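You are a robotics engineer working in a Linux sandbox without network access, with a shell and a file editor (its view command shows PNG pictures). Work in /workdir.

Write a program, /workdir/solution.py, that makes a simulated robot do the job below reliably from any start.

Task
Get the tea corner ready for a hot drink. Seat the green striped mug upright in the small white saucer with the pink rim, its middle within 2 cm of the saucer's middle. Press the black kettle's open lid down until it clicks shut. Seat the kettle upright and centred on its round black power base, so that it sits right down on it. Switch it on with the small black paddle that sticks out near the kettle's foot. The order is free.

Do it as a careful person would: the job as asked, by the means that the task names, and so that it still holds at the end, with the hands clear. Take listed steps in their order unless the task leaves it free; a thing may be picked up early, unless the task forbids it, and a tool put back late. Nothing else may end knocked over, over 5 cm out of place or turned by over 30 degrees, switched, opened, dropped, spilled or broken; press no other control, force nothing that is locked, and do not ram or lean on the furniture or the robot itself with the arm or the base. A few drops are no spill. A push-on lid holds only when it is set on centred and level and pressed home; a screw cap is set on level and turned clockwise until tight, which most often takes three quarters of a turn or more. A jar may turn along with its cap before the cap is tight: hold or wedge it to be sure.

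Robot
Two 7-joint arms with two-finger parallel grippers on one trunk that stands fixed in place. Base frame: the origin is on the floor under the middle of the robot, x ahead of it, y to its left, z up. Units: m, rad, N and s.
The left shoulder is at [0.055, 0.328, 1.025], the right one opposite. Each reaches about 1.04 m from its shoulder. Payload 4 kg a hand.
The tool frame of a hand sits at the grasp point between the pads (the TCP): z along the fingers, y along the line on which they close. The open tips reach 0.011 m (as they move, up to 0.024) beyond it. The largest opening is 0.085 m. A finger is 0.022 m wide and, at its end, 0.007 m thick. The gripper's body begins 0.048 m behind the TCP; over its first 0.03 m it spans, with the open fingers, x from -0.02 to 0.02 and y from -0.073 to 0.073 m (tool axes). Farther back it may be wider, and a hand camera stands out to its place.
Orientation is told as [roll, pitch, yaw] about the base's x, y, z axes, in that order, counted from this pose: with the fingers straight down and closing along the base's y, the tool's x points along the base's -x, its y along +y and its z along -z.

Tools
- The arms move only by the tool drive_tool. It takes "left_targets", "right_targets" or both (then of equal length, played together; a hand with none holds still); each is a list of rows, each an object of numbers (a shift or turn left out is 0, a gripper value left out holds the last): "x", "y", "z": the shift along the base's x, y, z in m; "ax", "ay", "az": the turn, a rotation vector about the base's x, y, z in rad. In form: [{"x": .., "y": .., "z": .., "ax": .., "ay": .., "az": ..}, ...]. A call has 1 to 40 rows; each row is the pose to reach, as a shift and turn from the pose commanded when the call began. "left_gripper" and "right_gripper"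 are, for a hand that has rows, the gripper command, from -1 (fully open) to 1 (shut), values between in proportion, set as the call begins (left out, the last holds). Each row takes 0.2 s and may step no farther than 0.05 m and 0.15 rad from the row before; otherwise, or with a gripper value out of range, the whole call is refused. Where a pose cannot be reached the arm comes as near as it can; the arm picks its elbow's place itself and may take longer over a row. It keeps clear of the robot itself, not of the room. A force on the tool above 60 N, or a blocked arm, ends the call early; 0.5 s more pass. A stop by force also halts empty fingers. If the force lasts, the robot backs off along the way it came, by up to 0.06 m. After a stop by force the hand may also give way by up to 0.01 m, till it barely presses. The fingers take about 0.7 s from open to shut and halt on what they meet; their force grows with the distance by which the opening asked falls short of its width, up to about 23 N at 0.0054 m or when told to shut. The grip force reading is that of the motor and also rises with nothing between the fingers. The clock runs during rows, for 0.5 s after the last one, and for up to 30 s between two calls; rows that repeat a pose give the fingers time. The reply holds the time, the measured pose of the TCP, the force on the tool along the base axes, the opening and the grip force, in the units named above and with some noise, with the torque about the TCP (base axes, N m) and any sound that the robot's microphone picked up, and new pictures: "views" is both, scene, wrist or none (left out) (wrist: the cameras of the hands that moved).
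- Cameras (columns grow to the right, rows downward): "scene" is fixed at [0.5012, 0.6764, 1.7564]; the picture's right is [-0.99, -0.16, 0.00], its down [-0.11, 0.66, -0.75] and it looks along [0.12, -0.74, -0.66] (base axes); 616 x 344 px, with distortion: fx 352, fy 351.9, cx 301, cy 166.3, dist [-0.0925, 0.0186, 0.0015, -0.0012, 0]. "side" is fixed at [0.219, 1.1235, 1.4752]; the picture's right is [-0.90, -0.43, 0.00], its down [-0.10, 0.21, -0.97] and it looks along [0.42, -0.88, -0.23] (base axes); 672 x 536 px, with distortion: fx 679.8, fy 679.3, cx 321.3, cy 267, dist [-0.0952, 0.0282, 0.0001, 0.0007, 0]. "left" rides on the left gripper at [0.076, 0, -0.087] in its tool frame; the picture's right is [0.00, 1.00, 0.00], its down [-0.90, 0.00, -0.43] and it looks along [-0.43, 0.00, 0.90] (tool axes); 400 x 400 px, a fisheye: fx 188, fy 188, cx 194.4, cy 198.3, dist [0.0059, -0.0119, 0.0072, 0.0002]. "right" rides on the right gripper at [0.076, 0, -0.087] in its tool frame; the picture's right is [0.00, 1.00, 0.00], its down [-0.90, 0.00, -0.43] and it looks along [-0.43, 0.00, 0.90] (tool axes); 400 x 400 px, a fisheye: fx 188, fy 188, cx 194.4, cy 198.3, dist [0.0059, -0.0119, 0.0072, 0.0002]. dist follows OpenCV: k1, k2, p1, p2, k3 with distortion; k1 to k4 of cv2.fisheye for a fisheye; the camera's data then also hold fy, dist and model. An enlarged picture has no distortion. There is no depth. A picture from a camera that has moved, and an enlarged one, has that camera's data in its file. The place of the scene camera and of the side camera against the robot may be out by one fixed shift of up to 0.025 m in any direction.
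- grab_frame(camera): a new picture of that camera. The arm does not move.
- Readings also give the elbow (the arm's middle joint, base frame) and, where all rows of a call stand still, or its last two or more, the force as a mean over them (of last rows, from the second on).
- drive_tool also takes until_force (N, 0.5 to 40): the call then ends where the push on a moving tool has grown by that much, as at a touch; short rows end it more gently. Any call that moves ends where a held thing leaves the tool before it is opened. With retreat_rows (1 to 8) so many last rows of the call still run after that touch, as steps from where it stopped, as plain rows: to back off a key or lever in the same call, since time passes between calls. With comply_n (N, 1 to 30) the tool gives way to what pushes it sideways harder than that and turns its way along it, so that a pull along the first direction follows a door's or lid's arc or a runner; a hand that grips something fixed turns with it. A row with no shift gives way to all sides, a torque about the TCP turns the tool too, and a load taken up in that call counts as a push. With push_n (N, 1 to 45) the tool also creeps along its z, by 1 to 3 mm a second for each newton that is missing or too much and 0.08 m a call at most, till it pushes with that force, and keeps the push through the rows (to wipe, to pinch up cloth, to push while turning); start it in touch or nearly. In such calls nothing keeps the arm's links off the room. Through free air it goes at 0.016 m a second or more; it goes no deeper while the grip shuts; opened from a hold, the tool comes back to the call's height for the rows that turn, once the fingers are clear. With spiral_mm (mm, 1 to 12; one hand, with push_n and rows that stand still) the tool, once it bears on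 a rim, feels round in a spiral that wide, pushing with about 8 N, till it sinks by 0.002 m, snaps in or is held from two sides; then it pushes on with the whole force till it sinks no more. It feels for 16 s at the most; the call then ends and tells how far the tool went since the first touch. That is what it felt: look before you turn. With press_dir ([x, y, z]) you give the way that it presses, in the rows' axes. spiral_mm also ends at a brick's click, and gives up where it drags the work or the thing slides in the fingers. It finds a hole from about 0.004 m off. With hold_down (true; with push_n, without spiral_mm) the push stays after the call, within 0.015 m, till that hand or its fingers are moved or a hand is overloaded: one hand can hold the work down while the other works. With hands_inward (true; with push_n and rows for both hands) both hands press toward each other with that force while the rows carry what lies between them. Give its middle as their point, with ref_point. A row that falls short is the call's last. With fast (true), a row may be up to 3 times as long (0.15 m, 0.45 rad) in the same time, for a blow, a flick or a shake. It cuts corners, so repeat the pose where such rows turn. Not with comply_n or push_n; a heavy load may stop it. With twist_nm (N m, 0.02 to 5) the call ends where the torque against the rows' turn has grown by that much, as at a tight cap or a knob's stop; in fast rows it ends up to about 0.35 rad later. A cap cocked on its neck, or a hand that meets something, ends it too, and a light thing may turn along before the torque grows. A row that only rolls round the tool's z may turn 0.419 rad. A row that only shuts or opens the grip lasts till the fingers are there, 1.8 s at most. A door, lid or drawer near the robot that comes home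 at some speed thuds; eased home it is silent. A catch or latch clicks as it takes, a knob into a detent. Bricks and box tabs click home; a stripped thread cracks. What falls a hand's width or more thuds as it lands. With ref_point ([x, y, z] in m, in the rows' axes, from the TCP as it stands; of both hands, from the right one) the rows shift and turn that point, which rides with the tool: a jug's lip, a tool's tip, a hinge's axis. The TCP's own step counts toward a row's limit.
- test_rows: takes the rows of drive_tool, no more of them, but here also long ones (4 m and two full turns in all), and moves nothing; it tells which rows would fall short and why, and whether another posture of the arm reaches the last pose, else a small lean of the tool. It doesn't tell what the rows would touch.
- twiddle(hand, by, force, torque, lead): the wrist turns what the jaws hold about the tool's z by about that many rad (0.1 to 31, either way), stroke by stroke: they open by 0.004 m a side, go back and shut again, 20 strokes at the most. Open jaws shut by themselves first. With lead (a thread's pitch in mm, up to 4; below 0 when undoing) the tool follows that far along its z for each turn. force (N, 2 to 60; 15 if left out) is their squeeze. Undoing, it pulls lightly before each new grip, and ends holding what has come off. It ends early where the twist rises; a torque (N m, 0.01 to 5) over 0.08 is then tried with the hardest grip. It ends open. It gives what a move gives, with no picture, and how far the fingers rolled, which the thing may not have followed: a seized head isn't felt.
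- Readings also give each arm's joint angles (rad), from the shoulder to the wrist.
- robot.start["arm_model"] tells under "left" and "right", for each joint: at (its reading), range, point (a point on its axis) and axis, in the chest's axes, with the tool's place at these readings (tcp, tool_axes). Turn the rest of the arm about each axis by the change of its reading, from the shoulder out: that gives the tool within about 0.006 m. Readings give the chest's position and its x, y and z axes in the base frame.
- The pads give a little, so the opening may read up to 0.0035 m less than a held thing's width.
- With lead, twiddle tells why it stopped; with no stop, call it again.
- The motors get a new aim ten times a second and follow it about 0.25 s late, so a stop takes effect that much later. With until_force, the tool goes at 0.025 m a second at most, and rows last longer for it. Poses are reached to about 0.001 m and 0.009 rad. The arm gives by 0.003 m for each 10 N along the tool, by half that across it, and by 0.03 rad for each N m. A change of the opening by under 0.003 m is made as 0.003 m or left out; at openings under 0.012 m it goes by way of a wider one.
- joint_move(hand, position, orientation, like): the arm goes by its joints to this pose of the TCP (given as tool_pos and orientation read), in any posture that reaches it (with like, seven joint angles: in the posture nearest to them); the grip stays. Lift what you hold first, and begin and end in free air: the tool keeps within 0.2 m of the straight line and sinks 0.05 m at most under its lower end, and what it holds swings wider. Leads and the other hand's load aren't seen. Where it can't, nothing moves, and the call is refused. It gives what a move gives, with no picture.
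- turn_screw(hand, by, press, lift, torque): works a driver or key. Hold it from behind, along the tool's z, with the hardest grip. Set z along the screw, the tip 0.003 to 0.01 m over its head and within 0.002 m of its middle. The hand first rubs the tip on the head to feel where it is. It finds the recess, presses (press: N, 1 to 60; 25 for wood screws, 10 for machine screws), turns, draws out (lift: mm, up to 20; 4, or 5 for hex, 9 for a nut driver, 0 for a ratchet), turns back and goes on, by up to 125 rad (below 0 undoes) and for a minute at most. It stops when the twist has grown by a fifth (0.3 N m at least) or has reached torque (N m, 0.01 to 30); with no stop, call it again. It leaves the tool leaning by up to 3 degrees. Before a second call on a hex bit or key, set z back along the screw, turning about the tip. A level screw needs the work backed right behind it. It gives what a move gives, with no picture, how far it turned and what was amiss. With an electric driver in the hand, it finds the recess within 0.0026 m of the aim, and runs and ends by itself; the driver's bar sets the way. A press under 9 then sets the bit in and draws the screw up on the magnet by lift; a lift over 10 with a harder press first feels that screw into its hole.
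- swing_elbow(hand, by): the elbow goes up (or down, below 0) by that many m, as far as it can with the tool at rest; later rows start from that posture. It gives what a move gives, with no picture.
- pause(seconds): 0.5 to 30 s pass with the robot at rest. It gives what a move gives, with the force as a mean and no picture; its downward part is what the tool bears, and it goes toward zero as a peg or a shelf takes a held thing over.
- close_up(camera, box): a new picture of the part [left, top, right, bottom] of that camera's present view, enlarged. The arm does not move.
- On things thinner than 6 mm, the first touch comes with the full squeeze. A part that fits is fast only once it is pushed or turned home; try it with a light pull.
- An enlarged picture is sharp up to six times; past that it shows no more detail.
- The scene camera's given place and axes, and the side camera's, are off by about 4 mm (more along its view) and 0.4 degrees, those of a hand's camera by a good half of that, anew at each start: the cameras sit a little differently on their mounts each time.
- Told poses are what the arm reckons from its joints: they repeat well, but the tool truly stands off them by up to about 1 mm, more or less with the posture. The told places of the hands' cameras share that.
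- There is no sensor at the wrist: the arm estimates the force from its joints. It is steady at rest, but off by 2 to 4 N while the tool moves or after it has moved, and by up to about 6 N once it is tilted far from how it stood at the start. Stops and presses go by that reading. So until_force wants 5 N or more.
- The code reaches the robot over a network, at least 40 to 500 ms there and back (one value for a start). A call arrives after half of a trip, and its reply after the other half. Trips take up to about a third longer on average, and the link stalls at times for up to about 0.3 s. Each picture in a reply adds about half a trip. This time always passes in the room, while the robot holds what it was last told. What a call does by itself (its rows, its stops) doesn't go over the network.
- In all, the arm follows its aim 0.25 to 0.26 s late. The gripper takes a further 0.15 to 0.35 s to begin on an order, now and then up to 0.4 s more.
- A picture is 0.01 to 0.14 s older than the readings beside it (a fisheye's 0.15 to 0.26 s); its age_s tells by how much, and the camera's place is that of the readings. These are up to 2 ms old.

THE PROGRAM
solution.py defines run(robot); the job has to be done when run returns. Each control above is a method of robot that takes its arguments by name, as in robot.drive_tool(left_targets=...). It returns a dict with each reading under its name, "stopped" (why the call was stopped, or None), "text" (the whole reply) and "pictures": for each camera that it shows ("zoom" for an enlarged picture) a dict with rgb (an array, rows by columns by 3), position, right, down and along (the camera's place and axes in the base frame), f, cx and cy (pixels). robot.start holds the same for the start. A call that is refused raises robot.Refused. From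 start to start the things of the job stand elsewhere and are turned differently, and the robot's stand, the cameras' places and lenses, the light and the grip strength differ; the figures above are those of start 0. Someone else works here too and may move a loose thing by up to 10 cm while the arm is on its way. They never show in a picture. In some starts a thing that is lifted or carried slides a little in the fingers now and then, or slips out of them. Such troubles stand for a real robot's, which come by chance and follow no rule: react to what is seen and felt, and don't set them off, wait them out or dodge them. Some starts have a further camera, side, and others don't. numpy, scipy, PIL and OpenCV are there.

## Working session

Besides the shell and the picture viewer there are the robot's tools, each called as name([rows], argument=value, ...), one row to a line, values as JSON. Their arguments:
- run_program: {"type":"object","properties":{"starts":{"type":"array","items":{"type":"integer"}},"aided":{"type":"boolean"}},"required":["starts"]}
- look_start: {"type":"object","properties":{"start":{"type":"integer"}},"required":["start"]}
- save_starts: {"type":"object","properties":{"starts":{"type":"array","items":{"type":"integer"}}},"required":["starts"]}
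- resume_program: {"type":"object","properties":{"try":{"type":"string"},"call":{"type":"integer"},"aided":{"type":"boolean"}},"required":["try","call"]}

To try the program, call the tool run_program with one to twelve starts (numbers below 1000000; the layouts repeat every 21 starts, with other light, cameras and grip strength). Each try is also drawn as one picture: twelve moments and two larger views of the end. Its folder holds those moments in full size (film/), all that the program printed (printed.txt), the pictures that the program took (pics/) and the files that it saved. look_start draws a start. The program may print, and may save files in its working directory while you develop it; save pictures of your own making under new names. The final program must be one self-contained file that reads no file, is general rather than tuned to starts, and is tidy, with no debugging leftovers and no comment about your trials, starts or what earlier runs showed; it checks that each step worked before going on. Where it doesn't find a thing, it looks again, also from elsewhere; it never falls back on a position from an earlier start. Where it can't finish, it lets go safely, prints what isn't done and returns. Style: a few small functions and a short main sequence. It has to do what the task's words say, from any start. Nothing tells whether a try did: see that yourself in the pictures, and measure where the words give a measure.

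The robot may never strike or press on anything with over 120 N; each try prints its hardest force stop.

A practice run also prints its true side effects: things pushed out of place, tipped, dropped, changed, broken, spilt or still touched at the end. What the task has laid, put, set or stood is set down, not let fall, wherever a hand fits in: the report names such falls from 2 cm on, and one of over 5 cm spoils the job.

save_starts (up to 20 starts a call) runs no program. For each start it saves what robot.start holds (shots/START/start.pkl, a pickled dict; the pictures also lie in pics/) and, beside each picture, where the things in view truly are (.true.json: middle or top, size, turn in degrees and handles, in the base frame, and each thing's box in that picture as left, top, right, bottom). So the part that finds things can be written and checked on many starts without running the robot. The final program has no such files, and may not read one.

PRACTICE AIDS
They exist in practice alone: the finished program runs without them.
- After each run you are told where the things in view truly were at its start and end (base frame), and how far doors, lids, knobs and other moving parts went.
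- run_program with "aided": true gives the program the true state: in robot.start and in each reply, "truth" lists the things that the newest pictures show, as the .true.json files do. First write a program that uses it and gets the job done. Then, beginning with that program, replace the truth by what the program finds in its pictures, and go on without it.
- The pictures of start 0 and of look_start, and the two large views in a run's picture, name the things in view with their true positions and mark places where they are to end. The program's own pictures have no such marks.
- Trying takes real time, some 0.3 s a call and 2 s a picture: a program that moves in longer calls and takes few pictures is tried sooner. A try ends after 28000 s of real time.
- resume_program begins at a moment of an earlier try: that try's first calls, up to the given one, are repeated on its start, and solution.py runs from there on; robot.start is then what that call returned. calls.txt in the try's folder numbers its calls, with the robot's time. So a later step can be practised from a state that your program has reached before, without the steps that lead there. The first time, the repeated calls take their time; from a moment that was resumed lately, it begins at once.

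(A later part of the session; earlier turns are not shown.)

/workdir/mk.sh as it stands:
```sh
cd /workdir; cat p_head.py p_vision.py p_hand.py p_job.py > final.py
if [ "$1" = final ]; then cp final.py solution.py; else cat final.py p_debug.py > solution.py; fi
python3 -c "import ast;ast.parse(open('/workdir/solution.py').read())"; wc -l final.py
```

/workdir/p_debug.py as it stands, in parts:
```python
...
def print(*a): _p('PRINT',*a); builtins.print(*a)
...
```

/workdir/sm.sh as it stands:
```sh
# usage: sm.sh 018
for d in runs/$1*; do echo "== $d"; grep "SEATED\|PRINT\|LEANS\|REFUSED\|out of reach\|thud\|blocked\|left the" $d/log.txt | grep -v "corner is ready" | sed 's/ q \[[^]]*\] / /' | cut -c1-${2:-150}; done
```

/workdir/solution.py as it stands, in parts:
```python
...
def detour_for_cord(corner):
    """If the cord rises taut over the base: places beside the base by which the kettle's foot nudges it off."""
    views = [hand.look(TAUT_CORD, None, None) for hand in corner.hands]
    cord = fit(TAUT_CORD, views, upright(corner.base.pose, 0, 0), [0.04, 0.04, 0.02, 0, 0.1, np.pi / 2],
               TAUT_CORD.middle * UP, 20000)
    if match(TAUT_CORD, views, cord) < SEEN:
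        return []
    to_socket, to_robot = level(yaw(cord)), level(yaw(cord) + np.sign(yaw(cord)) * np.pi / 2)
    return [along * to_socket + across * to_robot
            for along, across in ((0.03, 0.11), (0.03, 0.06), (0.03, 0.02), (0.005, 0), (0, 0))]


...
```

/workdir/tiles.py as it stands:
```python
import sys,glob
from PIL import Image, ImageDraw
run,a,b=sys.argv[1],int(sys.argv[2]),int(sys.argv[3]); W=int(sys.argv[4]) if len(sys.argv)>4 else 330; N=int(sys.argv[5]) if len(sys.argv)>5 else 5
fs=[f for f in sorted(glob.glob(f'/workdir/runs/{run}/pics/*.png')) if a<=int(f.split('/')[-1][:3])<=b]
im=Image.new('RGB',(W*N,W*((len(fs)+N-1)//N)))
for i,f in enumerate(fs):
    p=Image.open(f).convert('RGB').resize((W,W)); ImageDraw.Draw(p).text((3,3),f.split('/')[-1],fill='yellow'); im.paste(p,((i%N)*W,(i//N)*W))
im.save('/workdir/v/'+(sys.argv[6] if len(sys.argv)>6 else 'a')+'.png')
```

```bash
cd /workdir && sh sm.sh 025; for d in runs/025*; do echo $d; grep "CORD\|V held.*kettle" $d/log.txt | cut -c1-200; done
```

```text
== runs/025_start16
144   SEATED kettle off 6.1 lean 0.0 TRUE off 4.5 z 16.0 lean 0.0
208   SEATED mug off 2.6 lean 0.0 TRUE off 1.9 z 7.0 lean 0.0
== runs/025_start37
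180   SEATED kettle off 7.1 lean 0.0 TRUE off 3.3 z 16.0 lean 0.0
256   SEATED mug off 1.3 lean 0.0 TRUE off 1.9 z 7.0 lean 0.0
== runs/025_start52
144   SEATED kettle off 3.6 lean 0.0 TRUE off 5.5 z 16.0 lean 0.0
217   SEATED mug off 1.7 lean 0.0 TRUE off 2.2 z 7.0 lean 0.0
== runs/025_start58
146   SEATED kettle off 5.3 lean 0.0 TRUE off 5.6 z 16.0 lean 0.0
211   SEATED mug off 1.1 lean 0.0 TRUE off 1.9 z 7.0 lean 0.0
runs/025_start16
68   V CORD cord [ 0.787 -0.293  0.933] yaw -45 lean 1.4 M0.50 0.37 0.56
96   V held #55 kettle [0.672 0.017 0.996] yaw -140 lean 3.4 M0.43 0.70z 0.21 ERR [-4.  0.  0.] [ 0.  2. -2.] BASE {'top': [0.776, -0.26, 0.962], 'yaw': 12.0}
101   V held #58 kettle [ 0.702 -0.167  0.995] yaw -136 lean 3.8 M0.38 0.70z 0.21 ERR [0. 1. 2.] [ 1.  1. -2.] BASE {'top': [0.776, -0.26, 0.962], 'yaw': 12.0}
110   V held #63 kettle [ 0.721 -0.359  0.987] yaw -130 lean 0.9 M0.48 0.68z 0.26 ERR [-2. -1.  0.] [-0.  1. -2.] BASE {'top': [0.776, -0.26, 0.962], 'yaw': 12.0}
113   V held #68 kettle [ 0.715 -0.353  0.975] yaw -130 lean 0.3 M0.46 0.65z 0.26 ERR [-2. -1.  0.] [-0.  1. -2.] BASE {'top': [0.776, -0.26, 0.962], 'yaw': 12.0}
116   V held #73 kettle [ 0.751 -0.317  0.977] yaw -130 lean 0.1 M0.51 0.72z 0.26 ERR [-2.  1.  1.] [-0.  1. -1.] BASE {'top': [0.776, -0.26, 0.962], 'yaw': 12.0}
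119   V held #78 kettle [ 0.783 -0.295  0.975] yaw -130 lean 0.3 M0.47 0.65z 0.26 ERR [-1. -0.  0.] [-0.  0. -1.] BASE {'top': [0.79, -0.261, 0.962], 'yaw': 3.0}
122   V held #83 kettle [ 0.802 -0.266  0.977] yaw -133 lean 2.1 M0.47 0.67z 0.22 ERR [-4.  7.  2.] [2. 1. 1.] BASE {'top': [0.801, -0.258, 0.962], 'yaw': -6.0}
124   V held #88 kettle [ 0.801 -0.259  0.974] yaw -131 lean 0.8 M0.43 0.61z 0.20 ERR [-7.  9.  0.] [2. 2. 2.] BASE {'top': [0.803, -0.256, 0.962], 'yaw': -8.0}
127   V held #93 kettle [ 0.806 -0.254  0.977] yaw -131 lean 1.9 M0.46 0.66z 0.21 ERR [-4. 10.  3.] [3. 0. 1.] BASE {'top': [0.804, -0.256, 0.962], 'yaw': -9.0}
129   V held #98 kettle [ 0.807 -0.254  0.974] yaw -131 lean 0.9 M0.44 0.61z 0.22 ERR [-4. 10.  2.] [3. 1. 1.] BASE {'top': [0.805, -0.255, 0.962], 'yaw': -9.0}
134   V held #107 kettle [ 0.803 -0.255  0.975] yaw -131 lean 0.6 M0.46 0.66z 0.20 ERR [-4.  9.  2.] [2. 1. 0.] BASE {'top': [0.805, -0.255, 0.962], 'yaw': -9.0}
runs/025_start37
72   V CORD cord [ 0.794 -0.297  0.93 ] yaw -45 lean 0.6 M0.56 0.30 0.66
111   V held #55 kettle [0.669 0.015 0.987] yaw -139 lean 2.4 M0.39 0.64z 0.17 ERR [ 3. -2. -3.] [ 0.  0. -0.] BASE {'top': [0.776, -0.26, 0.962], 'yaw': 12.0}
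117   V held #58 kettle [ 0.696 -0.168  0.995] yaw -136 lean 3.7 M0.32 0.59z 0.16 ERR [6. 2. 4.] [ 2. -2. -2.] BASE {'top': [0.776, -0.26, 0.962], 'yaw': 12.0}
128   V held #63 kettle [ 0.716 -0.363  0.985] yaw -129 lean 1.4 M0.45 0.63z 0.26 ERR [ 3. -0.  2.] [ 1. -1. -0.] BASE {'top': [0.776, -0.26, 0.962], 'yaw': 12.0}
132   V held #68 kettle [ 0.722 -0.354  0.976] yaw -130 lean 0.1 M0.48 0.66z 0.27 ERR [4. 0. 2.] [ 1. -1. -0.] BASE {'top': [0.776, -0.26, 0.962], 'yaw': 12.0}
136   V held #73 kettle [ 0.757 -0.318  0.976] yaw -130 lean 0.6 M0.52 0.72z 0.26 ERR [4. 2. 2.] [ 1. -2.  1.] BASE {'top': [0.776, -0.26, 0.962], 'yaw': 12.0}
141   V held #78 kettle [ 0.789 -0.293  0.976] yaw -131 lean 0.6 M0.50 0.69z 0.27 ERR [5. 3. 2.] [ 1. -2.  1.] BASE {'top': [0.791, -0.261, 0.962], 'yaw': 3.0}
146   V held #83 kettle [ 0.806 -0.266  0.978] yaw -133 lean 1.3 M0.49 0.69z 0.21 ERR [ 2. 11.  3.] [ 3. -1.  3.] BASE {'top': [0.801, -0.258, 0.962], 'yaw': -5.0}
150   V held #88 kettle [ 0.81  -0.256  0.979] yaw -133 lean 2.2 M0.48 0.66z 0.22 ERR [ 3. 15.  5.] [ 5. -1.  3.] BASE {'top': [0.802, -0.257, 0.962], 'yaw': -7.0}
154   V held #93 kettle [ 0.806 -0.259  0.972] yaw -131 lean 1.5 M0.48 0.68z 0.21 ERR [ 2. 10.  2.] [ 4. -1.  2.] BASE {'top': [0.803, -0.257, 0.962], 'yaw': -7.0}
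159   V held #98 kettle [ 0.808 -0.255  0.976] yaw -130 lean 1.4 M0.48 0.66z 0.22 ERR [ 3. 11.  5.] [ 4. -2.  2.] BASE {'top': [0.803, -0.257, 0.962], 'yaw': -8.0}
163   V held #103 kettle [ 0.806 -0.251  0.974] yaw -131 lean 0.5 M0.47 0.63z 0.22 ERR [ 3. 11.  4.] [ 4. -1.  1.] BASE {'top': [0.804, -0.256, 0.962], 'yaw': -8.0}
runs/025_start52
77   V CORD cord [ 0.691 -0.329  0.962] yaw -38 lean 3.1 M0.54 0.11 0.67
108   V held #55 kettle [ 0.643 -0.085  0.994] yaw 179 lean 2.1 M0.38 0.67z 0.29 ERR [-1.  2.  2.] [ 1.  0. -0.] BASE {'top': [0.672, -0.322, 0.962], 'yaw': -10.0}
111   V held #58 kettle [ 0.64  -0.237  0.992] yaw 170 lean 2.7 M0.33 0.66z 0.26 ERR [3. 4. 4.] [ 2. -1. -0.] BASE {'top': [0.672, -0.322, 0.962], 'yaw': -10.0}
120   V held #63 kettle [ 0.625 -0.418  0.981] yaw 161 lean 2.4 M0.50 0.77z 0.16 ERR [-1.  4. -2.] [ 1.  1. -1.] BASE {'top': [0.672, -0.322, 0.962], 'yaw': -10.0}
123   V held #68 kettle [ 0.628 -0.426  0.977] yaw 160 lean 0.5 M0.50 0.78z 0.15 ERR [-0.  2. -1.] [ 1.  0. -1.] BASE {'top': [0.672, -0.322, 0.962], 'yaw': -10.0}
126   V held #73 kettle [ 0.66  -0.379  0.976] yaw 162 lean 0.4 M0.50 0.77z 0.15 ERR [-2.  3. -2.] [ 1.  1. -0.] BASE {'top': [0.672, -0.322, 0.962], 'yaw': -10.0}
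129   V held #78 kettle [ 0.68  -0.351  0.975] yaw 160 lean 1.4 M0.43 0.71z 0.20 ERR [-4.  6. -3.] [1. 2. 0.] BASE {'top': [0.672, -0.322, 0.962], 'yaw': -10.0}
132   V held #83 kettle [ 0.675 -0.319  0.976] yaw 160 lean 0.4 M0.37 0.62z 0.21 ERR [-3.  7. -4.] [2. 2. 1.] BASE {'top': [0.672, -0.322, 0.962], 'yaw': -10.0}
134   V held #88 kettle [ 0.671 -0.32   0.976] yaw 160 lean 0.3 M0.38 0.66z 0.21 ERR [-4.  7. -4.] [2. 2. 1.] BASE {'top': [0.672, -0.322, 0.962], 'yaw': -10.0}
runs/025_start58
69   V CORD cord [ 0.741 -0.299  0.958] yaw -41 lean 3.8 M0.58 0.19 0.72
98   V held #55 kettle [0.67  0.015 0.991] yaw -140 lean 1.4 M0.44 0.71z 0.25 ERR [-0.  1.  1.] [-0.  0. -1.] BASE {'top': [0.776, -0.26, 0.962], 'yaw': 12.0}
103   V held #58 kettle [ 0.702 -0.175  0.992] yaw -136 lean 2.7 M0.35 0.65z 0.19 ERR [2. 3. 3.] [ 1. -1. -2.] BASE {'top': [0.776, -0.26, 0.962], 'yaw': 12.0}
113   V held #63 kettle [ 0.719 -0.369  0.983] yaw -130 lean 2.6 M0.49 0.71z 0.30 ERR [ 1. -0.  1.] [-1.  1. -1.] BASE {'top': [0.776, -0.26, 0.962], 'yaw': 12.0}
116   V held #68 kettle [ 0.723 -0.359  0.976] yaw -129 lean 0.1 M0.50 0.71z 0.31 ERR [-0.  0.  1.] [-1.  1. -0.] BASE {'top': [0.776, -0.26, 0.962], 'yaw': 12.0}
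119   V held #73 kettle [ 0.757 -0.321  0.979] yaw -130 lean 1.2 M0.54 0.76z 0.31 ERR [-0.  2.  2.] [ 0. -0. -1.] BASE {'top': [0.776, -0.26, 0.962], 'yaw': 12.0}
122   V held #78 kettle [ 0.789 -0.295  0.976] yaw -131 lean 0.7 M0.50 0.69z 0.33 ERR [-0.  5.  2.] [ 1. -0.  1.] BASE {'top': [0.79, -0.261, 0.962], 'yaw': 3.0}
125   V held #83 kettle [ 0.801 -0.269  0.978] yaw -133 lean 1.0 M0.46 0.66z 0.22 ERR [-4. 11.  5.] [3. 1. 2.] BASE {'top': [0.799, -0.259, 0.962], 'yaw': -4.0}
128   V held #88 kettle [ 0.804 -0.27   0.973] yaw -134 lean 2.3 M0.48 0.71z 0.21 ERR [-3.  4.  1.] [ 1.  2. -0.] BASE {'top': [0.801, -0.259, 0.962], 'yaw': -5.0}
131   V held #93 kettle [ 0.804 -0.263  0.973] yaw -131 lean 1.3 M0.48 0.71z 0.21 ERR [-3.  4.  1.] [1. 2. 0.] BASE {'top': [0.803, -0.258, 0.962], 'yaw': -7.0}
134   V held #98 kettle [ 0.806 -0.26   0.973] yaw -131 lean 1.0 M0.49 0.71z 0.21 ERR [-2.  5.  2.] [1. 1. 0.] BASE {'top': [0.804, -0.257, 0.962], 'yaw': -8.0}
```

```bash
cd /workdir && sed -i 's/if match(TAUT_CORD, views, cord) < SEEN:/if match(TAUT_CORD, views, cord) < 0.42:/' p_*.py && sh mk.sh final && awk 'length>120' solution.py && python3 -m pyflakes solution.py 2>/dev/null; mkdir -p old6 && cp p_*.py old6/ && grep -n "detour" solution.py && tail -30 solution.py
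```

```text
793 final.py
469:        self.tries, self.done, self.detour = Counter(), set(), []
620:def detour_for_cord(corner):
638:    entry = beside_base(corner.detour[0] if corner.detour else 0, KETTLE_CARRIED)
643:    for offset in corner.detour:
726:    corner.detour = corner.detour or detour_for_cord(corner)
        raise Trouble("the kettle is not on its base")
    hand, work = corner.approach(kettle, over_paddle, gap=0)
    hand.reach(work, step=0.015)
    if not (kettle.near_seat(kettle.pose, 0.02) and hand.press(depth=0.03, most=22)):
        corner.done.remove(seat_kettle)
        raise Trouble("the paddle did not stay down, so the kettle is to be seated anew")


STEPS = shut_lid, seat_kettle, seat_mug, switch_on
MOST_TRIES = 5


def attempt(step, corner, robot):
    """Try a step, and leave the hands empty and at home."""
    corner.tries[step] += 1
    try:
        step(corner)
        corner.done.add(step)
    except (Trouble, robot.Refused) as trouble:
        print(f"{step.__doc__}: {trouble}.")
    corner.clear_hands()


def run(robot):
    corner = Corner(robot)
    corner.clear_hands()
    while pending := [step for step in STEPS if step not in corner.done and corner.tries[step] < MOST_TRIES]:
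        attempt(pending[0], corner, robot)
    undone = [step.__doc__ for step in STEPS if step not in corner.done]
    print("Not done: " + "; ".join(undone) + "." if undone else "The tea corner is ready.")
```

run_program(starts=[112,113,114,115,116,117,118,119,120,121,122,123])

```text
start 112: the program ran to its end; ended at 305 s after 168 calls; force stops 0; side effects: none; picture: runs/026_start112/film.png
truly, at the start (base frame, m): green mug middle [0.597, 0.369, 0.993], turned 180.0 degrees; rose saucer middle [0.608, 0.103, 0.955], turned -165.0 degrees; kettle lid middle [0.626, -0.127, 1.209], turned to 81.9 degrees (shut 0.0, open 82.0); kettle middle [0.644, -0.14, 1.047], turned 145.0 degrees; kettle base top [0.69, -0.379, 0.962], turned -66.0 degrees; kettle switch middle [0.677, -0.049, 0.967], turned to -0.0 degrees (shut 0.0, open 14.0); kettle base middle [0.69, -0.379, 0.956], turned 4.0 degrees
truly, at the end (base frame, m): green mug middle [0.599, 0.119, 1.0], turned 118.0 degrees; rose saucer middle [0.608, 0.103, 0.955], turned -165.0 degrees; kettle lid middle [0.688, -0.379, 1.17], turned to -0.0 degrees (shut 0.0, open 82.0); kettle middle [0.664, -0.37, 1.063], turned 161.0 degrees; kettle base top [0.69, -0.379, 0.962], turned -66.0 degrees; kettle switch middle [0.67, -0.275, 0.974], turned to 14.0 degrees (shut 0.0, open 14.0); kettle base middle [0.69, -0.379, 0.956], turned 4.0 degrees
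truly, parts that move: kettle lid turns from 0 (shut) to 82 (open) degrees: 81.9 at the start, -0 to 81.9 on the way, -0 at the end; kettle switch turns from 0 (shut) to 14 (open) degrees: -0 at the start, -0 to 14 on the way, 14 at the end; pull-out table slides from 0 (shut) to 340 (open) mm: 0 at the start, 0 to 0 on the way, 0 at the end; strip lamp switch turns from 0 (shut) to 18 (open) degrees: 0 at the start, 0 to 0 on the way, 0 at the end; odds drawer slides from 0 (shut) to 350 (open) mm: 0 at the start, 0 to 0 on the way, 0 at the end; egg cup drawer slides from 0 (shut) to 350 (open) mm: 0 at the start, 0 to 0 on the way, 0 at the end; tea box lid turns from 0 (shut) to 92 (open) degrees: -0 at the start, -0 to -0 on the way, -0 at the end; bread bin lid turns from 0 (shut) to 78 (open) degrees: -0 at the start, -0 to -0 on the way, -0 at the end
The tea corner is ready.

start 113: the program ran to its end; ended at 313 s after 188 calls; force stops 0; side effects: none; picture: runs/026_start113/film.png
truly, at the start (base frame, m): green mug middle [0.797, 0.419, 0.993], turned 180.0 degrees; rose saucer middle [0.816, 0.141, 0.955], turned 72.0 degrees; kettle lid middle [0.565, 0.096, 1.209], turned to 81.9 degrees (shut 0.0, open 82.0); kettle middle [0.587, 0.098, 1.047], turned -176.0 degrees; kettle base top [0.625, -0.247, 0.962], turned 128.0 degrees; kettle switch middle [0.556, 0.189, 0.967], turned to -0.0 degrees (shut 0.0, open 14.0); kettle base middle [0.625, -0.247, 0.956], turned -162.0 degrees
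truly, at the end (base frame, m): green mug middle [0.814, 0.16, 1.0], turned 96.0 degrees; rose saucer middle [0.816, 0.141, 0.955], turned 72.0 degrees; kettle lid middle [0.622, -0.247, 1.17], turned to -0.0 degrees (shut 0.0, open 82.0); kettle middle [0.598, -0.238, 1.063], turned 161.0 degrees; kettle base top [0.625, -0.247, 0.962], turned 128.0 degrees; kettle switch middle [0.605, -0.144, 0.974], turned to 14.0 degrees (shut 0.0, open 14.0); kettle base middle [0.625, -0.247, 0.956], turned -162.0 degrees
truly, parts that move: kettle lid turns from 0 (shut) to 82 (open) degrees: 81.9 at the start, -0 to 81.9 on the way, -0 at the end; kettle switch turns from 0 (shut) to 14 (open) degrees: -0 at the start, -0 to 14 on the way, 14 at the end; pull-out table slides from 0 (shut) to 340 (open) mm: 0 at the start, 0 to 0 on the way, 0 at the end; strip lamp switch turns from 0 (shut) to 18 (open) degrees: 0 at the start, 0 to 0 on the way, 0 at the end; odds drawer slides from 0 (shut) to 350 (open) mm: 0 at the start, 0 to 0 on the way, 0 at the end; egg cup drawer slides from 0 (shut) to 350 (open) mm: 0 at the start, 0 to 0 on the way, 0 at the end; bread bin lid turns from 0 (shut) to 78 (open) degrees: -0 at the start, -0 to -0 on the way, -0 at the end
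Seat the mug in the saucer: the left hand was held up (out of reach).
The tea corner is ready.

start 114: the program ran to its end; ended at 246 s after 164 calls; force stops 0; side effects: none; picture: runs/026_start114/film.png
truly, at the start (base frame, m): green mug middle [0.66, 0.31, 0.993], turned 180.0 degrees; rose saucer middle [0.788, 0.113, 0.955], turned 114.0 degrees; kettle lid middle [0.705, -0.12, 1.209], turned to 81.9 degrees (shut 0.0, open 82.0); kettle middle [0.723, -0.105, 1.047], turned -141.0 degrees; kettle base top [0.775, -0.478, 0.962], turned -4.0 degrees; kettle switch middle [0.645, -0.048, 0.967], turned to -0.0 degrees (shut 0.0, open 14.0)
truly, at the end (base frame, m): green mug middle [0.773, 0.123, 1.0], turned 146.0 degrees; rose saucer middle [0.788, 0.113, 0.955], turned 113.0 degrees; kettle lid middle [0.774, -0.482, 1.17], turned to -0.0 degrees (shut 0.0, open 82.0); kettle middle [0.757, -0.501, 1.063], turned -129.0 degrees; kettle switch middle [0.671, -0.461, 0.974], turned to 14.0 degrees (shut 0.0, open 14.0)
truly, parts that move: kettle lid turns from 0 (shut) to 82 (open) degrees: 81.9 at the start, -0 to 81.9 on the way, -0 at the end; kettle switch turns from 0 (shut) to 14 (open) degrees: -0 at the start, -0 to 14 on the way, 14 at the end; pull-out table slides from 0 (shut) to 340 (open) mm: 0 at the start, 0 to 0 on the way, 0 at the end; odds drawer slides from 0 (shut) to 350 (open) mm: 0 at the start, 0 to 0 on the way, 0 at the end; egg cup drawer slides from 0 (shut) to 350 (open) mm: 0 at the start, 0 to 0 on the way, 0 at the end; tea box lid turns from 0 (shut) to 92 (open) degrees: -0 at the start, -0 to -0 on the way, -0 at the end; bread bin lid turns from 0 (shut) to 78 (open) degrees: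 -0 at the start, -0 to -0 on the way, -0 at the end; cutlery drawer slides from 0 (shut) to 350 (open) mm: 0 at the start, 0 to 0 on the way, 0 at the end
The tea corner is ready.

start 115: the program ran to its end; ended at 348 s after 181 calls; force stops 0; side effects: none; picture: runs/026_start115/film.png
truly, at the start (base frame, m): green mug middle [0.639, 0.234, 0.993], turned 180.0 degrees; rose saucer middle [0.64, 0.066, 0.955], turned 13.0 degrees; kettle lid middle [0.589, -0.089, 1.209], turned to 81.9 degrees (shut 0.0, open 82.0); kettle middle [0.611, -0.088, 1.047], turned 179.0 degrees; kettle base top [0.672, -0.322, 0.962], turned -10.0 degrees; kettle switch middle [0.588, 0.005, 0.967], turned to -0.0 degrees (shut 0.0, open 14.0); kettle base middle [0.672, -0.322, 0.956], turned 60.0 degrees
truly, at the end (base frame, m): green mug middle [0.641, 0.083, 1.0], turned 84.0 degrees; rose saucer middle [0.639, 0.065, 0.955], turned 13.0 degrees; kettle lid middle [0.668, -0.32, 1.17], turned to -0.0 degrees (shut 0.0, open 82.0); kettle middle [0.644, -0.311, 1.063], turned 160.0 degrees; kettle base top [0.672, -0.322, 0.962], turned -10.0 degrees; kettle switch middle [0.652, -0.216, 0.974], turned to 14.0 degrees (shut 0.0, open 14.0); kettle base middle [0.672, -0.322, 0.956], turned 60.0 degrees
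truly, parts that move: kettle lid turns from 0 (shut) to 82 (open) degrees: 81.9 at the start, -0 to 81.9 on the way, -0 at the end; kettle switch turns from 0 (shut) to 14 (open) degrees: -0 at the start, -0 to 14 on the way, 14 at the end; pull-out table slides from 0 (shut) to 340 (open) mm: 0 at the start, 0 to 0 on the way, 0 at the end; egg cup drawer slides from 0 (shut) to 350 (open) mm: 0 at the start, 0 to 0 on the way, 0 at the end; odds drawer slides from 0 (shut) to 350 (open) mm: 0 at the start, 0 to 0 on the way, 0 at the end; tea box lid turns from 0 (shut) to 92 (open) degrees: -0 at the start, -0 to -0 on the way, -0 at the end
Seat the mug in the saucer: the mug slid down in the fingers.
The tea corner is ready.

start 116: the program ran to its end; ended at 245 s after 156 calls; force stops 0; side effects: none; picture: runs/026_start116/film.png
truly, at the start (base frame, m): green mug middle [0.632, 0.259, 0.993], turned 180.0 degrees; rose saucer middle [0.675, 0.098, 0.955], turned 82.0 degrees; kettle lid middle [0.628, -0.11, 1.209], turned to 81.9 degrees (shut 0.0, open 82.0); kettle middle [0.649, -0.103, 1.047], turned -163.0 degrees; kettle base top [0.839, -0.343, 0.962], turned -168.0 degrees; kettle switch middle [0.599, -0.021, 0.967], turned to -0.0 degrees (shut 0.0, open 14.0)
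truly, at the end (base frame, m): green mug middle [0.66, 0.11, 1.0], turned 143.0 degrees; rose saucer middle [0.675, 0.099, 0.955], turned 82.0 degrees; kettle lid middle [0.837, -0.343, 1.17], turned to -0.0 degrees (shut 0.0, open 82.0); kettle middle [0.813, -0.335, 1.063], turned 162.0 degrees; kettle base top [0.839, -0.343, 0.962], turned -168.0 degrees; kettle switch middle [0.818, -0.24, 0.974], turned to 14.0 degrees (shut 0.0, open 14.0)
truly, parts that move: kettle lid turns from 0 (shut) to 82 (open) degrees: 81.9 at the start, -0 to 81.9 on the way, -0 at the end; kettle switch turns from 0 (shut) to 14 (open) degrees: -0 at the start, -0 to 14 on the way, 14 at the end; pull-out table slides from 0 (shut) to 340 (open) mm: 0 at the start, 0 to 0 on the way, 0 at the end; egg cup drawer slides from 0 (shut) to 350 (open) mm: 0 at the start, 0 to 0 on the way, 0 at the end; odds drawer slides from 0 (shut) to 350 (open) mm: 0 at the start, 0 to 0 on the way, 0 at the end; tea box lid turns from 0 (shut) to 92 (open) degrees: -0 at the start, -0 to -0 on the way, -0 at the end; left microwave door turns from 0 (shut) to 100 (open) degrees: 0 at the start, 0 to 0 on the way, 0 at the end
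The tea corner is ready.

start 117: the program ran to its end; ended at 286 s after 157 calls; force stops 0; side effects: none; picture: runs/026_start117/film.png
truly, at the start (base frame, m): green mug middle [0.766, 0.367, 0.993], turned 180.0 degrees; rose saucer middle [0.582, 0.141, 0.955], turned -23.0 degrees; kettle lid middle [0.6, -0.089, 1.209], turned to 81.9 degrees (shut 0.0, open 82.0); kettle middle [0.622, -0.085, 1.047], turned -171.0 degrees; kettle base top [0.672, -0.369, 0.962], turned -117.0 degrees; kettle switch middle [0.584, 0.003, 0.967], turned to -0.0 degrees (shut 0.0, open 14.0); kettle base middle [0.672, -0.369, 0.956], turned -47.0 degrees
truly, at the end (base frame, m): green mug middle [0.579, 0.159, 1.0], turned 100.0 degrees; rose saucer middle [0.582, 0.141, 0.955], turned -23.0 degrees; kettle lid middle [0.669, -0.369, 1.17], turned to -0.0 degrees (shut 0.0, open 82.0); kettle middle [0.645, -0.36, 1.063], turned 161.0 degrees; kettle base top [0.672, -0.369, 0.962], turned -117.0 degrees; kettle switch middle [0.653, -0.265, 0.974], turned to 14.0 degrees (shut 0.0, open 14.0); kettle base middle [0.672, -0.369, 0.956], turned -47.0 degrees
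truly, parts that move: kettle lid turns from 0 (shut) to 82 (open) degrees: 81.9 at the start, -0 to 81.9 on the way, -0 at the end; kettle switch turns from 0 (shut) to 14 (open) degrees: -0 at the start, -0 to 14 on the way, 14 at the end; pull-out table slides from 0 (shut) to 340 (open) mm: 0 at the start, 0 to 0 on the way, 0 at the end; egg cup drawer slides from 0 (shut) to 350 (open) mm: 0 at the start, 0 to 0 on the way, 0 at the end; odds drawer slides from 0 (shut) to 350 (open) mm: 0 at the start, 0 to 0 on the way, 0 at the end; tea box lid turns from 0 (shut) to 92 (open) degrees: -0 at the start, -0 to -0 on the way, -0 at the end; left microwave door turns from 0 (shut) to 100 (open) degrees: 0 at the start, 0 to 0 on the way, 0 at the end; bread bin lid turns from 0 (shut) to 78 (open) degrees: -0 at the start, -0 to -0 on the way, -0 at the end
The tea corner is ready.

start 118: the program ran to its end; ended at 234 s after 145 calls; force stops 0; side effects: none; picture: runs/026_start118/film.png
truly, at the start (base frame, m): green mug middle [0.604, 0.279, 0.993], turned 180.0 degrees; rose saucer middle [0.789, -0.009, 0.955], turned 170.0 degrees; kettle lid middle [0.569, 0.009, 1.209], turned to 81.9 degrees (shut 0.0, open 82.0); kettle middle [0.571, -0.013, 1.047], turned 94.0 degrees; kettle base top [0.664, -0.364, 0.962], turned -144.0 degrees; kettle switch middle [0.662, 0.018, 0.967], turned to -0.0 degrees (shut 0.0, open 14.0); kettle base middle [0.664, -0.364, 0.956], turned -74.0 degrees
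truly, at the end (base frame, m): green mug middle [0.774, 0.002, 1.0], turned 146.0 degrees; rose saucer middle [0.789, -0.009, 0.955], turned 170.0 degrees; kettle lid middle [0.662, -0.362, 1.17], turned to -0.0 degrees (shut 0.0, open 82.0); kettle middle [0.638, -0.353, 1.063], turned 161.0 degrees; kettle base top [0.664, -0.364, 0.962], turned -144.0 degrees; kettle switch middle [0.645, -0.258, 0.974], turned to 14.0 degrees (shut 0.0, open 14.0); kettle base middle [0.664, -0.364, 0.956], turned -74.0 degrees
truly, parts that move: kettle lid turns from 0 (shut) to 82 (open) degrees: 81.9 at the start, -0 to 81.9 on the way, -0 at the end; kettle switch turns from 0 (shut) to 14 (open) degrees: -0 at the start, -0 to 14 on the way, 14 at the end; pull-out table slides from 0 (shut) to 340 (open) mm: 0 at the start, 0 to 0 on the way, 0 at the end; odds drawer slides from 0 (shut) to 350 (open) mm: 0 at the start, 0 to 0 on the way, 0 at the end; egg cup drawer slides from 0 (shut) to 350 (open) mm: 0 at the start, 0 to 0 on the way, 0 at the end; tea box lid turns from 0 (shut) to 92 (open) degrees: -0 at the start, -0 to -0 on the way, -0 at the end; bread bin lid turns from 0 (shut) to 78 (open) degrees: -0 at the start, -0 to -0 on the way, -0 at the end; cutlery drawer slides from 0 (shut) to 350 (open) mm: 0 at the start, 0 to 0 on the way, 0 at the end
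The tea corner is ready.

start 119: the program ran to its end; ended at 259 s after 165 calls; force stops 0; side effects: none; picture: runs/026_start119/film.png
truly, at the start (base frame, m): green mug middle [0.564, 0.38, 0.993], turned 180.0 degrees; rose saucer middle [0.666, 0.087, 0.955], turned -14.0 degrees; kettle lid middle [0.625, -0.072, 1.209], turned to 81.9 degrees (shut 0.0, open 82.0); kettle middle [0.647, -0.072, 1.047], turned 179.0 degrees; kettle base top [0.673, -0.36, 0.962], turned -116.0 degrees; kettle switch middle [0.625, 0.021, 0.967], turned to -0.0 degrees (shut 0.0, open 14.0); kettle base middle [0.673, -0.36, 0.956], turned -46.0 degrees
truly, at the end (base frame, m): green mug middle [0.651, 0.097, 1.0], turned 146.0 degrees; rose saucer middle [0.666, 0.087, 0.955], turned -14.0 degrees; kettle lid middle [0.671, -0.359, 1.17], turned to -0.0 degrees (shut 0.0, open 82.0); kettle middle [0.647, -0.35, 1.063], turned 160.0 degrees; kettle base top [0.673, -0.36, 0.962], turned -116.0 degrees; kettle switch middle [0.656, -0.255, 0.974], turned to 14.0 degrees (shut 0.0, open 14.0); kettle base middle [0.673, -0.36, 0.956], turned -46.0 degrees
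truly, parts that move: kettle lid turns from 0 (shut) to 82 (open) degrees: 81.9 at the start, -0 to 81.9 on the way, -0 at the end; kettle switch turns from 0 (shut) to 14 (open) degrees: -0 at the start, -0 to 14 on the way, 14 at the end; pull-out table slides from 0 (shut) to 340 (open) mm: 0 at the start, 0 to 0 on the way, 0 at the end; egg cup drawer slides from 0 (shut) to 350 (open) mm: 0 at the start, 0 to 0 on the way, 0 at the end; odds drawer slides from 0 (shut) to 350 (open) mm: 0 at the start, 0 to 0 on the way, 0 at the end; tea box lid turns from 0 (shut) to 92 (open) degrees: -0 at the start, -0 to -0 on the way, -0 at the end; bread bin lid turns from 0 (shut) to 78 (open) degrees: -0 at the start, -0 to -0 on the way, -0 at the end; cutlery drawer slides from 0 (shut) to 350 (open) mm: 0 at the start, 0 to 0 on the way, 0 at the end
The tea corner is ready.

start 120: the program ran to its end; ended at 235 s after 152 calls; force stops 0; side effects: none; picture: runs/026_start120/film.png
truly, at the start (base frame, m): green mug middle [0.545, 0.483, 0.993], turned 180.0 degrees; rose saucer middle [0.767, 0.211, 0.955], turned 25.0 degrees; kettle lid middle [0.562, -0.049, 1.209], turned to 81.9 degrees (shut 0.0, open 82.0); kettle middle [0.56, -0.071, 1.047], turned 83.0 degrees; kettle base top [0.641, -0.334, 0.962], turned -118.0 degrees; kettle switch middle [0.655, -0.059, 0.967], turned to -0.0 degrees (shut 0.0, open 14.0); kettle base middle [0.641, -0.334, 0.956], turned -48.0 degrees
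truly, at the end (base frame, m): green mug middle [0.754, 0.225, 1.0], turned 133.0 degrees; rose saucer middle [0.766, 0.211, 0.955], turned 25.0 degrees; kettle lid middle [0.635, -0.33, 1.17], turned to -0.0 degrees (shut 0.0, open 82.0); kettle middle [0.612, -0.321, 1.063], turned 160.0 degrees; kettle base top [0.641, -0.334, 0.962], turned -118.0 degrees; kettle switch middle [0.621, -0.226, 0.974], turned to 14.0 degrees (shut 0.0, open 14.0); kettle base middle [0.641, -0.334, 0.956], turned -48.0 degrees
truly, parts that move: kettle lid turns from 0 (shut) to 82 (open) degrees: 81.9 at the start, -0 to 81.9 on the way, -0 at the end; kettle switch turns from 0 (shut) to 14 (open) degrees: -0 at the start, -0 to 14 on the way, 14 at the end; pull-out table slides from 0 (shut) to 340 (open) mm: 0 at the start, 0 to 0 on the way, 0 at the end; odds drawer slides from 0 (shut) to 350 (open) mm: 0 at the start, 0 to 0 on the way, 0 at the end; egg cup drawer slides from 0 (shut) to 350 (open) mm: 0 at the start, 0 to 0 on the way, 0 at the end; bread bin lid turns from 0 (shut) to 78 (open) degrees: -0 at the start, -0 to -0 on the way, -0 at the end; cutlery drawer slides from 0 (shut) to 350 (open) mm: 0 at the start, 0 to 0 on the way, 0 at the end; strip lamp switch turns from 0 (shut) to 18 (open) degrees: 0 at the start, 0 to 0 on the way, 0 at the end
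The tea corner is ready.

start 121: the program ran to its end; ended at 410 s after 274 calls; force stops 0; side effects: none; picture: runs/026_start121/film.png
truly, at the start (base frame, m): green mug middle [0.794, 0.398, 0.993], turned 180.0 degrees; rose saucer middle [0.857, 0.19, 0.955], turned 30.0 degrees; kettle lid middle [0.624, -0.019, 1.209], turned to 81.9 degrees (shut 0.0, open 82.0); kettle middle [0.641, -0.004, 1.047], turned -139.0 degrees; kettle base top [0.776, -0.26, 0.962], turned 12.0 degrees; kettle switch middle [0.562, 0.051, 0.967], turned to -0.0 degrees (shut 0.0, open 14.0); kettle base middle [0.776, -0.26, 0.956], turned 82.0 degrees
truly, at the end (base frame, m): green mug middle [0.842, 0.201, 1.0], turned 145.0 degrees; rose saucer middle [0.857, 0.19, 0.955], turned 30.0 degrees; kettle lid middle [0.809, -0.259, 1.17], turned to -0.0 degrees (shut 0.0, open 82.0); kettle middle [0.791, -0.277, 1.063], turned -134.0 degrees; kettle base top [0.808, -0.255, 0.962], turned -11.0 degrees; kettle switch middle [0.708, -0.231, 0.974], turned to 14.0 degrees (shut 0.0, open 14.0)
truly, parts that move: kettle lid turns from 0 (shut) to 82 (open) degrees: 81.9 at the start, -0 to 81.9 on the way, -0 at the end; kettle switch turns from 0 (shut) to 14 (open) degrees: -0 at the start, -0 to 14 on the way, 14 at the end; pull-out table slides from 0 (shut) to 340 (open) mm: 0 at the start, 0 to 0 on the way, 0 at the end; strip lamp switch turns from 0 (shut) to 18 (open) degrees: 0 at the start, 0 to 0 on the way, 0 at the end; odds drawer slides from 0 (shut) to 350 (open) mm: 0 at the start, 0 to 0 on the way, 0 at the end; egg cup drawer slides from 0 (shut) to 350 (open) mm: 0 at the start, 0 to 0 on the way, 0 at the end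; tea box lid turns from 0 (shut) to 92 (open) degrees: -0 at the start, -0 to -0 on the way, -0 at the end; bread bin lid turns from 0 (shut) to 78 (open) degrees: -0 at the start, -0 to -0 on the way, -0 at the end
Seat the kettle on its base: the kettle does not stand in the middle of the power base.
The tea corner is ready.

start 122: the program ran to its end; ended at 271 s after 173 calls; force stops 0; side effects: none; picture: runs/026_start122/film.png
truly, at the start (base frame, m): green mug middle [0.759, 0.39, 0.993], turned 180.0 degrees; rose saucer middle [0.815, -0.026, 0.955], turned 0.0 degrees; kettle lid middle [0.628, -0.004, 1.209], turned to 81.9 degrees (shut 0.0, open 82.0); kettle middle [0.627, -0.026, 1.047], turned 87.0 degrees; kettle base top [0.731, -0.381, 0.962], turned -64.0 degrees; kettle switch middle [0.721, -0.007, 0.967], turned to -0.0 degrees (shut 0.0, open 14.0); kettle base middle [0.731, -0.381, 0.956], turned 6.0 degrees
truly, at the end (base frame, m): green mug middle [0.801, -0.014, 1.0], turned 139.0 degrees; rose saucer middle [0.815, -0.026, 0.955], turned 0.0 degrees; kettle lid middle [0.728, -0.384, 1.17], turned to -0.0 degrees (shut 0.0, open 82.0); kettle middle [0.704, -0.374, 1.063], turned 160.0 degrees; kettle base top [0.731, -0.381, 0.962], turned -64.0 degrees; kettle switch middle [0.713, -0.28, 0.974], turned to 14.0 degrees (shut 0.0, open 14.0); kettle base middle [0.731, -0.381, 0.956], turned 6.0 degrees
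truly, parts that move: kettle lid turns from 0 (shut) to 82 (open) degrees: 81.9 at the start, -0 to 81.9 on the way, -0 at the end; kettle switch turns from 0 (shut) to 14 (open) degrees: -0 at the start, -0 to 14 on the way, 14 at the end; pull-out table slides from 0 (shut) to 340 (open) mm: 0 at the start, 0 to 0 on the way, 0 at the end; strip lamp switch turns from 0 (shut) to 18 (open) degrees: 0 at the start, 0 to 0 on the way, 0 at the end; odds drawer slides from 0 (shut) to 350 (open) mm: 0 at the start, 0 to 0 on the way, 0 at the end; egg cup drawer slides from 0 (shut) to 350 (open) mm: 0 at the start, 0 to 0 on the way, 0 at the end; tea box lid turns from 0 (shut) to 92 (open) degrees: -0 at the start, -0 to -0 on the way, -0 at the end; bread bin lid turns from 0 (shut) to 78 (open) degrees: -0 at the start, -0 to -0 on the way, -0 at the end
The tea corner is ready.

start 123: the program ran to its end; ended at 240 s after 145 calls; force stops 0; side effects: none; picture: runs/026_start123/film.png
truly, at the start (base frame, m): green mug middle [0.65, 0.397, 0.993], turned 180.0 degrees; rose saucer middle [0.747, 0.167, 0.955], turned -165.0 degrees; kettle lid middle [0.606, -0.103, 1.209], turned to 81.9 degrees (shut 0.0, open 82.0); kettle middle [0.623, -0.088, 1.047], turned -140.0 degrees; kettle base top [0.767, -0.397, 0.962], turned 90.0 degrees; kettle switch middle [0.544, -0.033, 0.967], turned to -0.0 degrees (shut 0.0, open 14.0); kettle base middle [0.767, -0.397, 0.956], turned 160.0 degrees
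truly, at the end (base frame, m): green mug middle [0.731, 0.178, 1.0], turned 145.0 degrees; rose saucer middle [0.746, 0.168, 0.955], turned -165.0 degrees; kettle lid middle [0.765, -0.397, 1.17], turned to -0.0 degrees (shut 0.0, open 82.0); kettle middle [0.748, -0.416, 1.063], turned -130.0 degrees; kettle switch middle [0.662, -0.375, 0.974], turned to 14.0 degrees (shut 0.0, open 14.0)
truly, parts that move: kettle lid turns from 0 (shut) to 82 (open) degrees: 81.9 at the start, -0 to 81.9 on the way, -0 at the end; kettle switch turns from 0 (shut) to 14 (open) degrees: -0 at the start, -0 to 14 on the way, 14 at the end; pull-out table slides from 0 (shut) to 340 (open) mm: 0 at the start, 0 to 0 on the way, 0 at the end; odds drawer slides from 0 (shut) to 350 (open) mm: 0 at the start, 0 to 0 on the way, 0 at the end; egg cup drawer slides from 0 (shut) to 350 (open) mm: 0 at the start, 0 to 0 on the way, 0 at the end; tea box lid turns from 0 (shut) to 92 (open) degrees: -0 at the start, -0 to -0 on the way, -0 at the end; bread bin lid turns from 0 (shut) to 78 (open) degrees: -0 at the start, -0 to -0 on the way, -0 at the end; cutlery drawer slides from 0 (shut) to 350 (open) mm: 0 at the start, 0 to 0 on the way, 0 at the end
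The tea corner is ready.
```

```bash
cd /workdir && cat > meas.py <<'EOF'
import numpy as np,sys
lv=lambda a:np.array([np.cos(np.radians(a)),np.sin(np.radians(a))])
for l in sys.stdin:
    v=list(map(float,l.split()))
    if not v: continue
    n=v[0]; m=np.array(v[1:3]); s=np.array(v[4:6]); k=np.array(v[6:8]); b=np.array(v[9:11])
    print(int(n),'mug box middle %.1f mm, mug axis %.1f mm, kettle axis %.1f mm'%(1e3*np.linalg.norm(m-s),1e3*np.linalg.norm(m-.0205*lv(v[3])-s),1e3*np.linalg.norm(k-.029*lv(v[8])-b)))
EOF
python3 meas.py <<'EOF'
112 .599 .119 118 .608 .103 .664 -.37 161 .69 -.379
113 .814 .16 96 .816 .141 .598 -.238 161 .625 -.247
114 .773 .123 146 .788 .113 .757 -.501 -129 .775 -.478
115 .641 .083 84 .639 .065 .644 -.311 160 .672 -.322
116 .66 .11 143 .675 .099 .813 -.335 162 .839 -.343
117 .579 .159 100 .582 .141 .645 -.36 161 .672 -.369
118 .774 .002 146 .789 -.009 .638 -.353 161 .664 -.364
119 .651 .097 146 .666 .087 .647 -.35 160 .673 -.36
120 .754 .225 133 .766 .211 .612 -.321 160 .641 -.334
121 .842 .201 145 .857 .19 .791 -.277 -134 .808 -.255
122 .801 -.014 139 .815 -.026 .704 -.374 160 .731 -.381
123 .731 .178 145 .746 .168 .748 -.416 -130 .767 -.397
EOF
cat runs/026_start113/calls.txt | cut -c1-200 | sed -n 95,150p
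```

```text
112 mug box middle 18.4 mm, mug axis 2.2 mm, kettle axis 1.5 mm
113 mug box middle 19.1 mm, mug axis 1.4 mm, kettle axis 0.6 mm
114 mug box middle 18.0 mm, mug axis 2.5 mm, kettle axis 0.5 mm
115 mug box middle 18.1 mm, mug axis 2.4 mm, kettle axis 1.3 mm
116 mug box middle 18.6 mm, mug axis 1.9 mm, kettle axis 1.9 mm
117 mug box middle 18.2 mm, mug axis 2.3 mm, kettle axis 0.6 mm
118 mug box middle 18.6 mm, mug axis 2.0 mm, kettle axis 2.1 mm
119 mug box middle 18.0 mm, mug axis 2.5 mm, kettle axis 1.3 mm
120 mug box middle 18.4 mm, mug axis 2.2 mm, kettle axis 3.5 mm
121 mug box middle 18.6 mm, mug axis 1.9 mm, kettle axis 3.3 mm
122 mug box middle 18.4 mm, mug axis 2.1 mm, kettle axis 2.9 mm
123 mug box middle 18.0 mm, mug axis 2.5 mm, kettle axis 3.2 mm
95 168.2 s grab_frame
96 169.5 s close_up
97 169.8 s close_up
98 175.1 s joint_move
99 176.8 s drive_tool
100 177.1 s grab_frame
101 177.4 s close_up
102 179.3 s drive_tool
103 179.5 s close_up
104 179.8 s close_up
105 180.7 s grab_frame
106 181.0 s grab_frame
107 185.8 s grab_frame
108 186.2 s close_up
109 187.0 s grab_frame
110 187.3 s close_up
111 189.9 s drive_tool
112 193.8 s drive_tool
113 195.7 s drive_tool
114 203.0 s joint_move
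115 203.9 s drive_tool
116 204.1 s close_up
117 204.5 s close_up
118 205.2 s grab_frame
119 205.6 s grab_frame
120 210.4 s close_up
121 210.8 s close_up
122 211.5 s close_up
123 211.9 s close_up
124 219.8 s joint_move
125 220.7 s drive_tool
126 220.9 s close_up
127 221.2 s close_up
128 222.0 s grab_frame
129 222.3 s grab_frame
130 227.3 s close_up
131 227.7 s close_up
132 228.4 s close_up
133 228.8 s close_up
134 232.3 s joint_move
135 234.0 s drive_tool
136 234.2 s grab_frame
137 234.6 s close_up
138 237.7 s drive_tool
139 237.9 s grab_frame
140 238.3 s close_up
141 241.9 s drive_tool
142 244.4 s drive_tool
143 246.1 s drive_tool
144 246.4 s grab_frame
145 253.3 s drive_tool
146 253.5 s close_up
147 253.8 s close_up
148 254.3 s grab_frame
149 256.2 s drive_tool
150 256.4 s grab_frame
```

View /workdir/runs/026_start121/film.png

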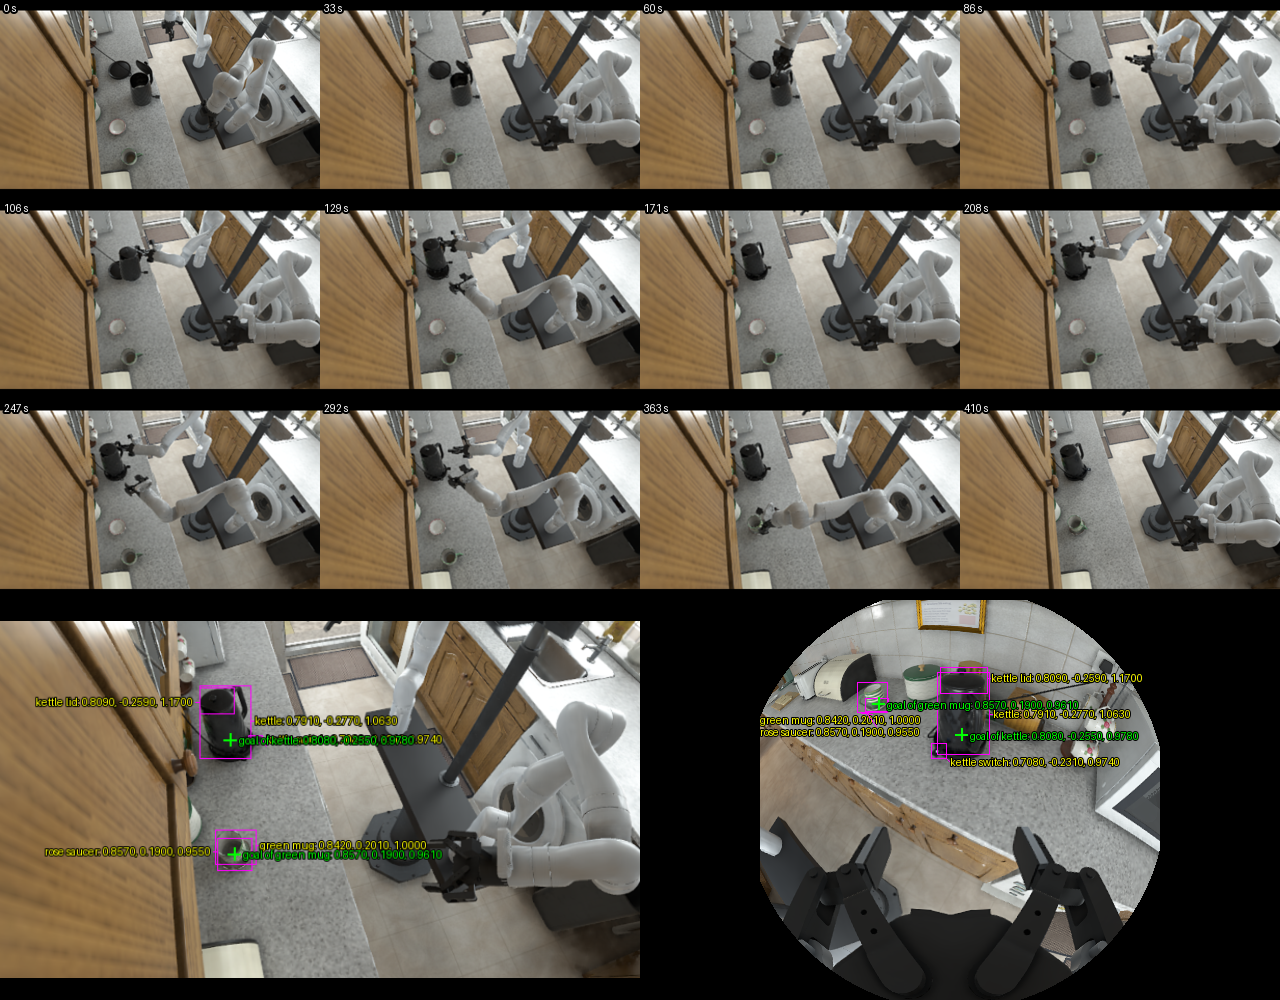

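```bash
cd /workdir && ls runs/026_start113/pics/*.png | sed 's/.*\///' | tr '\n' ' ' | cut -c1-2000; python3 tiles.py 026_start113 108 165 300 6
```

```text
000_left.png 000_right.png 000_scene.png 000_side.png 009_left.png 010_right.png 011_zoom.png 013_zoom.png 017_left.png 018_zoom.png 019_left.png 020_right.png 021_left.png 023_zoom.png 025_left.png 026_zoom.png 027_left.png 029_right.png 030_left.png 031_zoom.png 045_zoom.png 046_zoom.png 047_left.png 048_right.png 049_zoom.png 050_zoom.png 052_left.png 053_right.png 057_zoom.png 058_right.png 061_zoom.png 062_right.png 067_zoom.png 068_right.png 071_zoom.png 072_right.png 077_zoom.png 078_right.png 079_zoom.png 080_zoom.png 082_zoom.png 083_right.png 084_zoom.png 086_zoom.png 092_zoom.png 093_right.png 094_zoom.png 095_zoom.png 096_left.png 097_right.png 098_zoom.png 099_zoom.png 109_left.png 110_right.png 111_zoom.png 112_zoom.png 113_left.png 114_right.png 115_zoom.png 117_zoom.png 120_left.png 121_zoom.png 124_zoom.png 125_zoom.png 126_left.png 127_right.png 128_left.png 129_zoom.png 130_left.png 131_zoom.png 140_zoom.png 141_zoom.png 142_left.png 143_right.png 144_zoom.png 145_zoom.png 146_zoom.png 147_zoom.png 151_zoom.png 152_zoom.png 153_left.png 154_right.png 155_zoom.png 156_zoom.png 157_zoom.png 158_zoom.png 162_left.png 163_zoom.png 165_left.png 166_zoom.png 171_left.png 173_zoom.png 174_zoom.png 175_left.png 177_left.png 180_left.png 182_zoom.png 183_zoom.png 187_left.png 188_zoom.png 189_zoom.png 190_zoom.png 191_left.png 192_right.png 194_zoom.png 195_zoom.png 203_left.png 204_zoom.png 206_left.png 207_zoom.png 
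```

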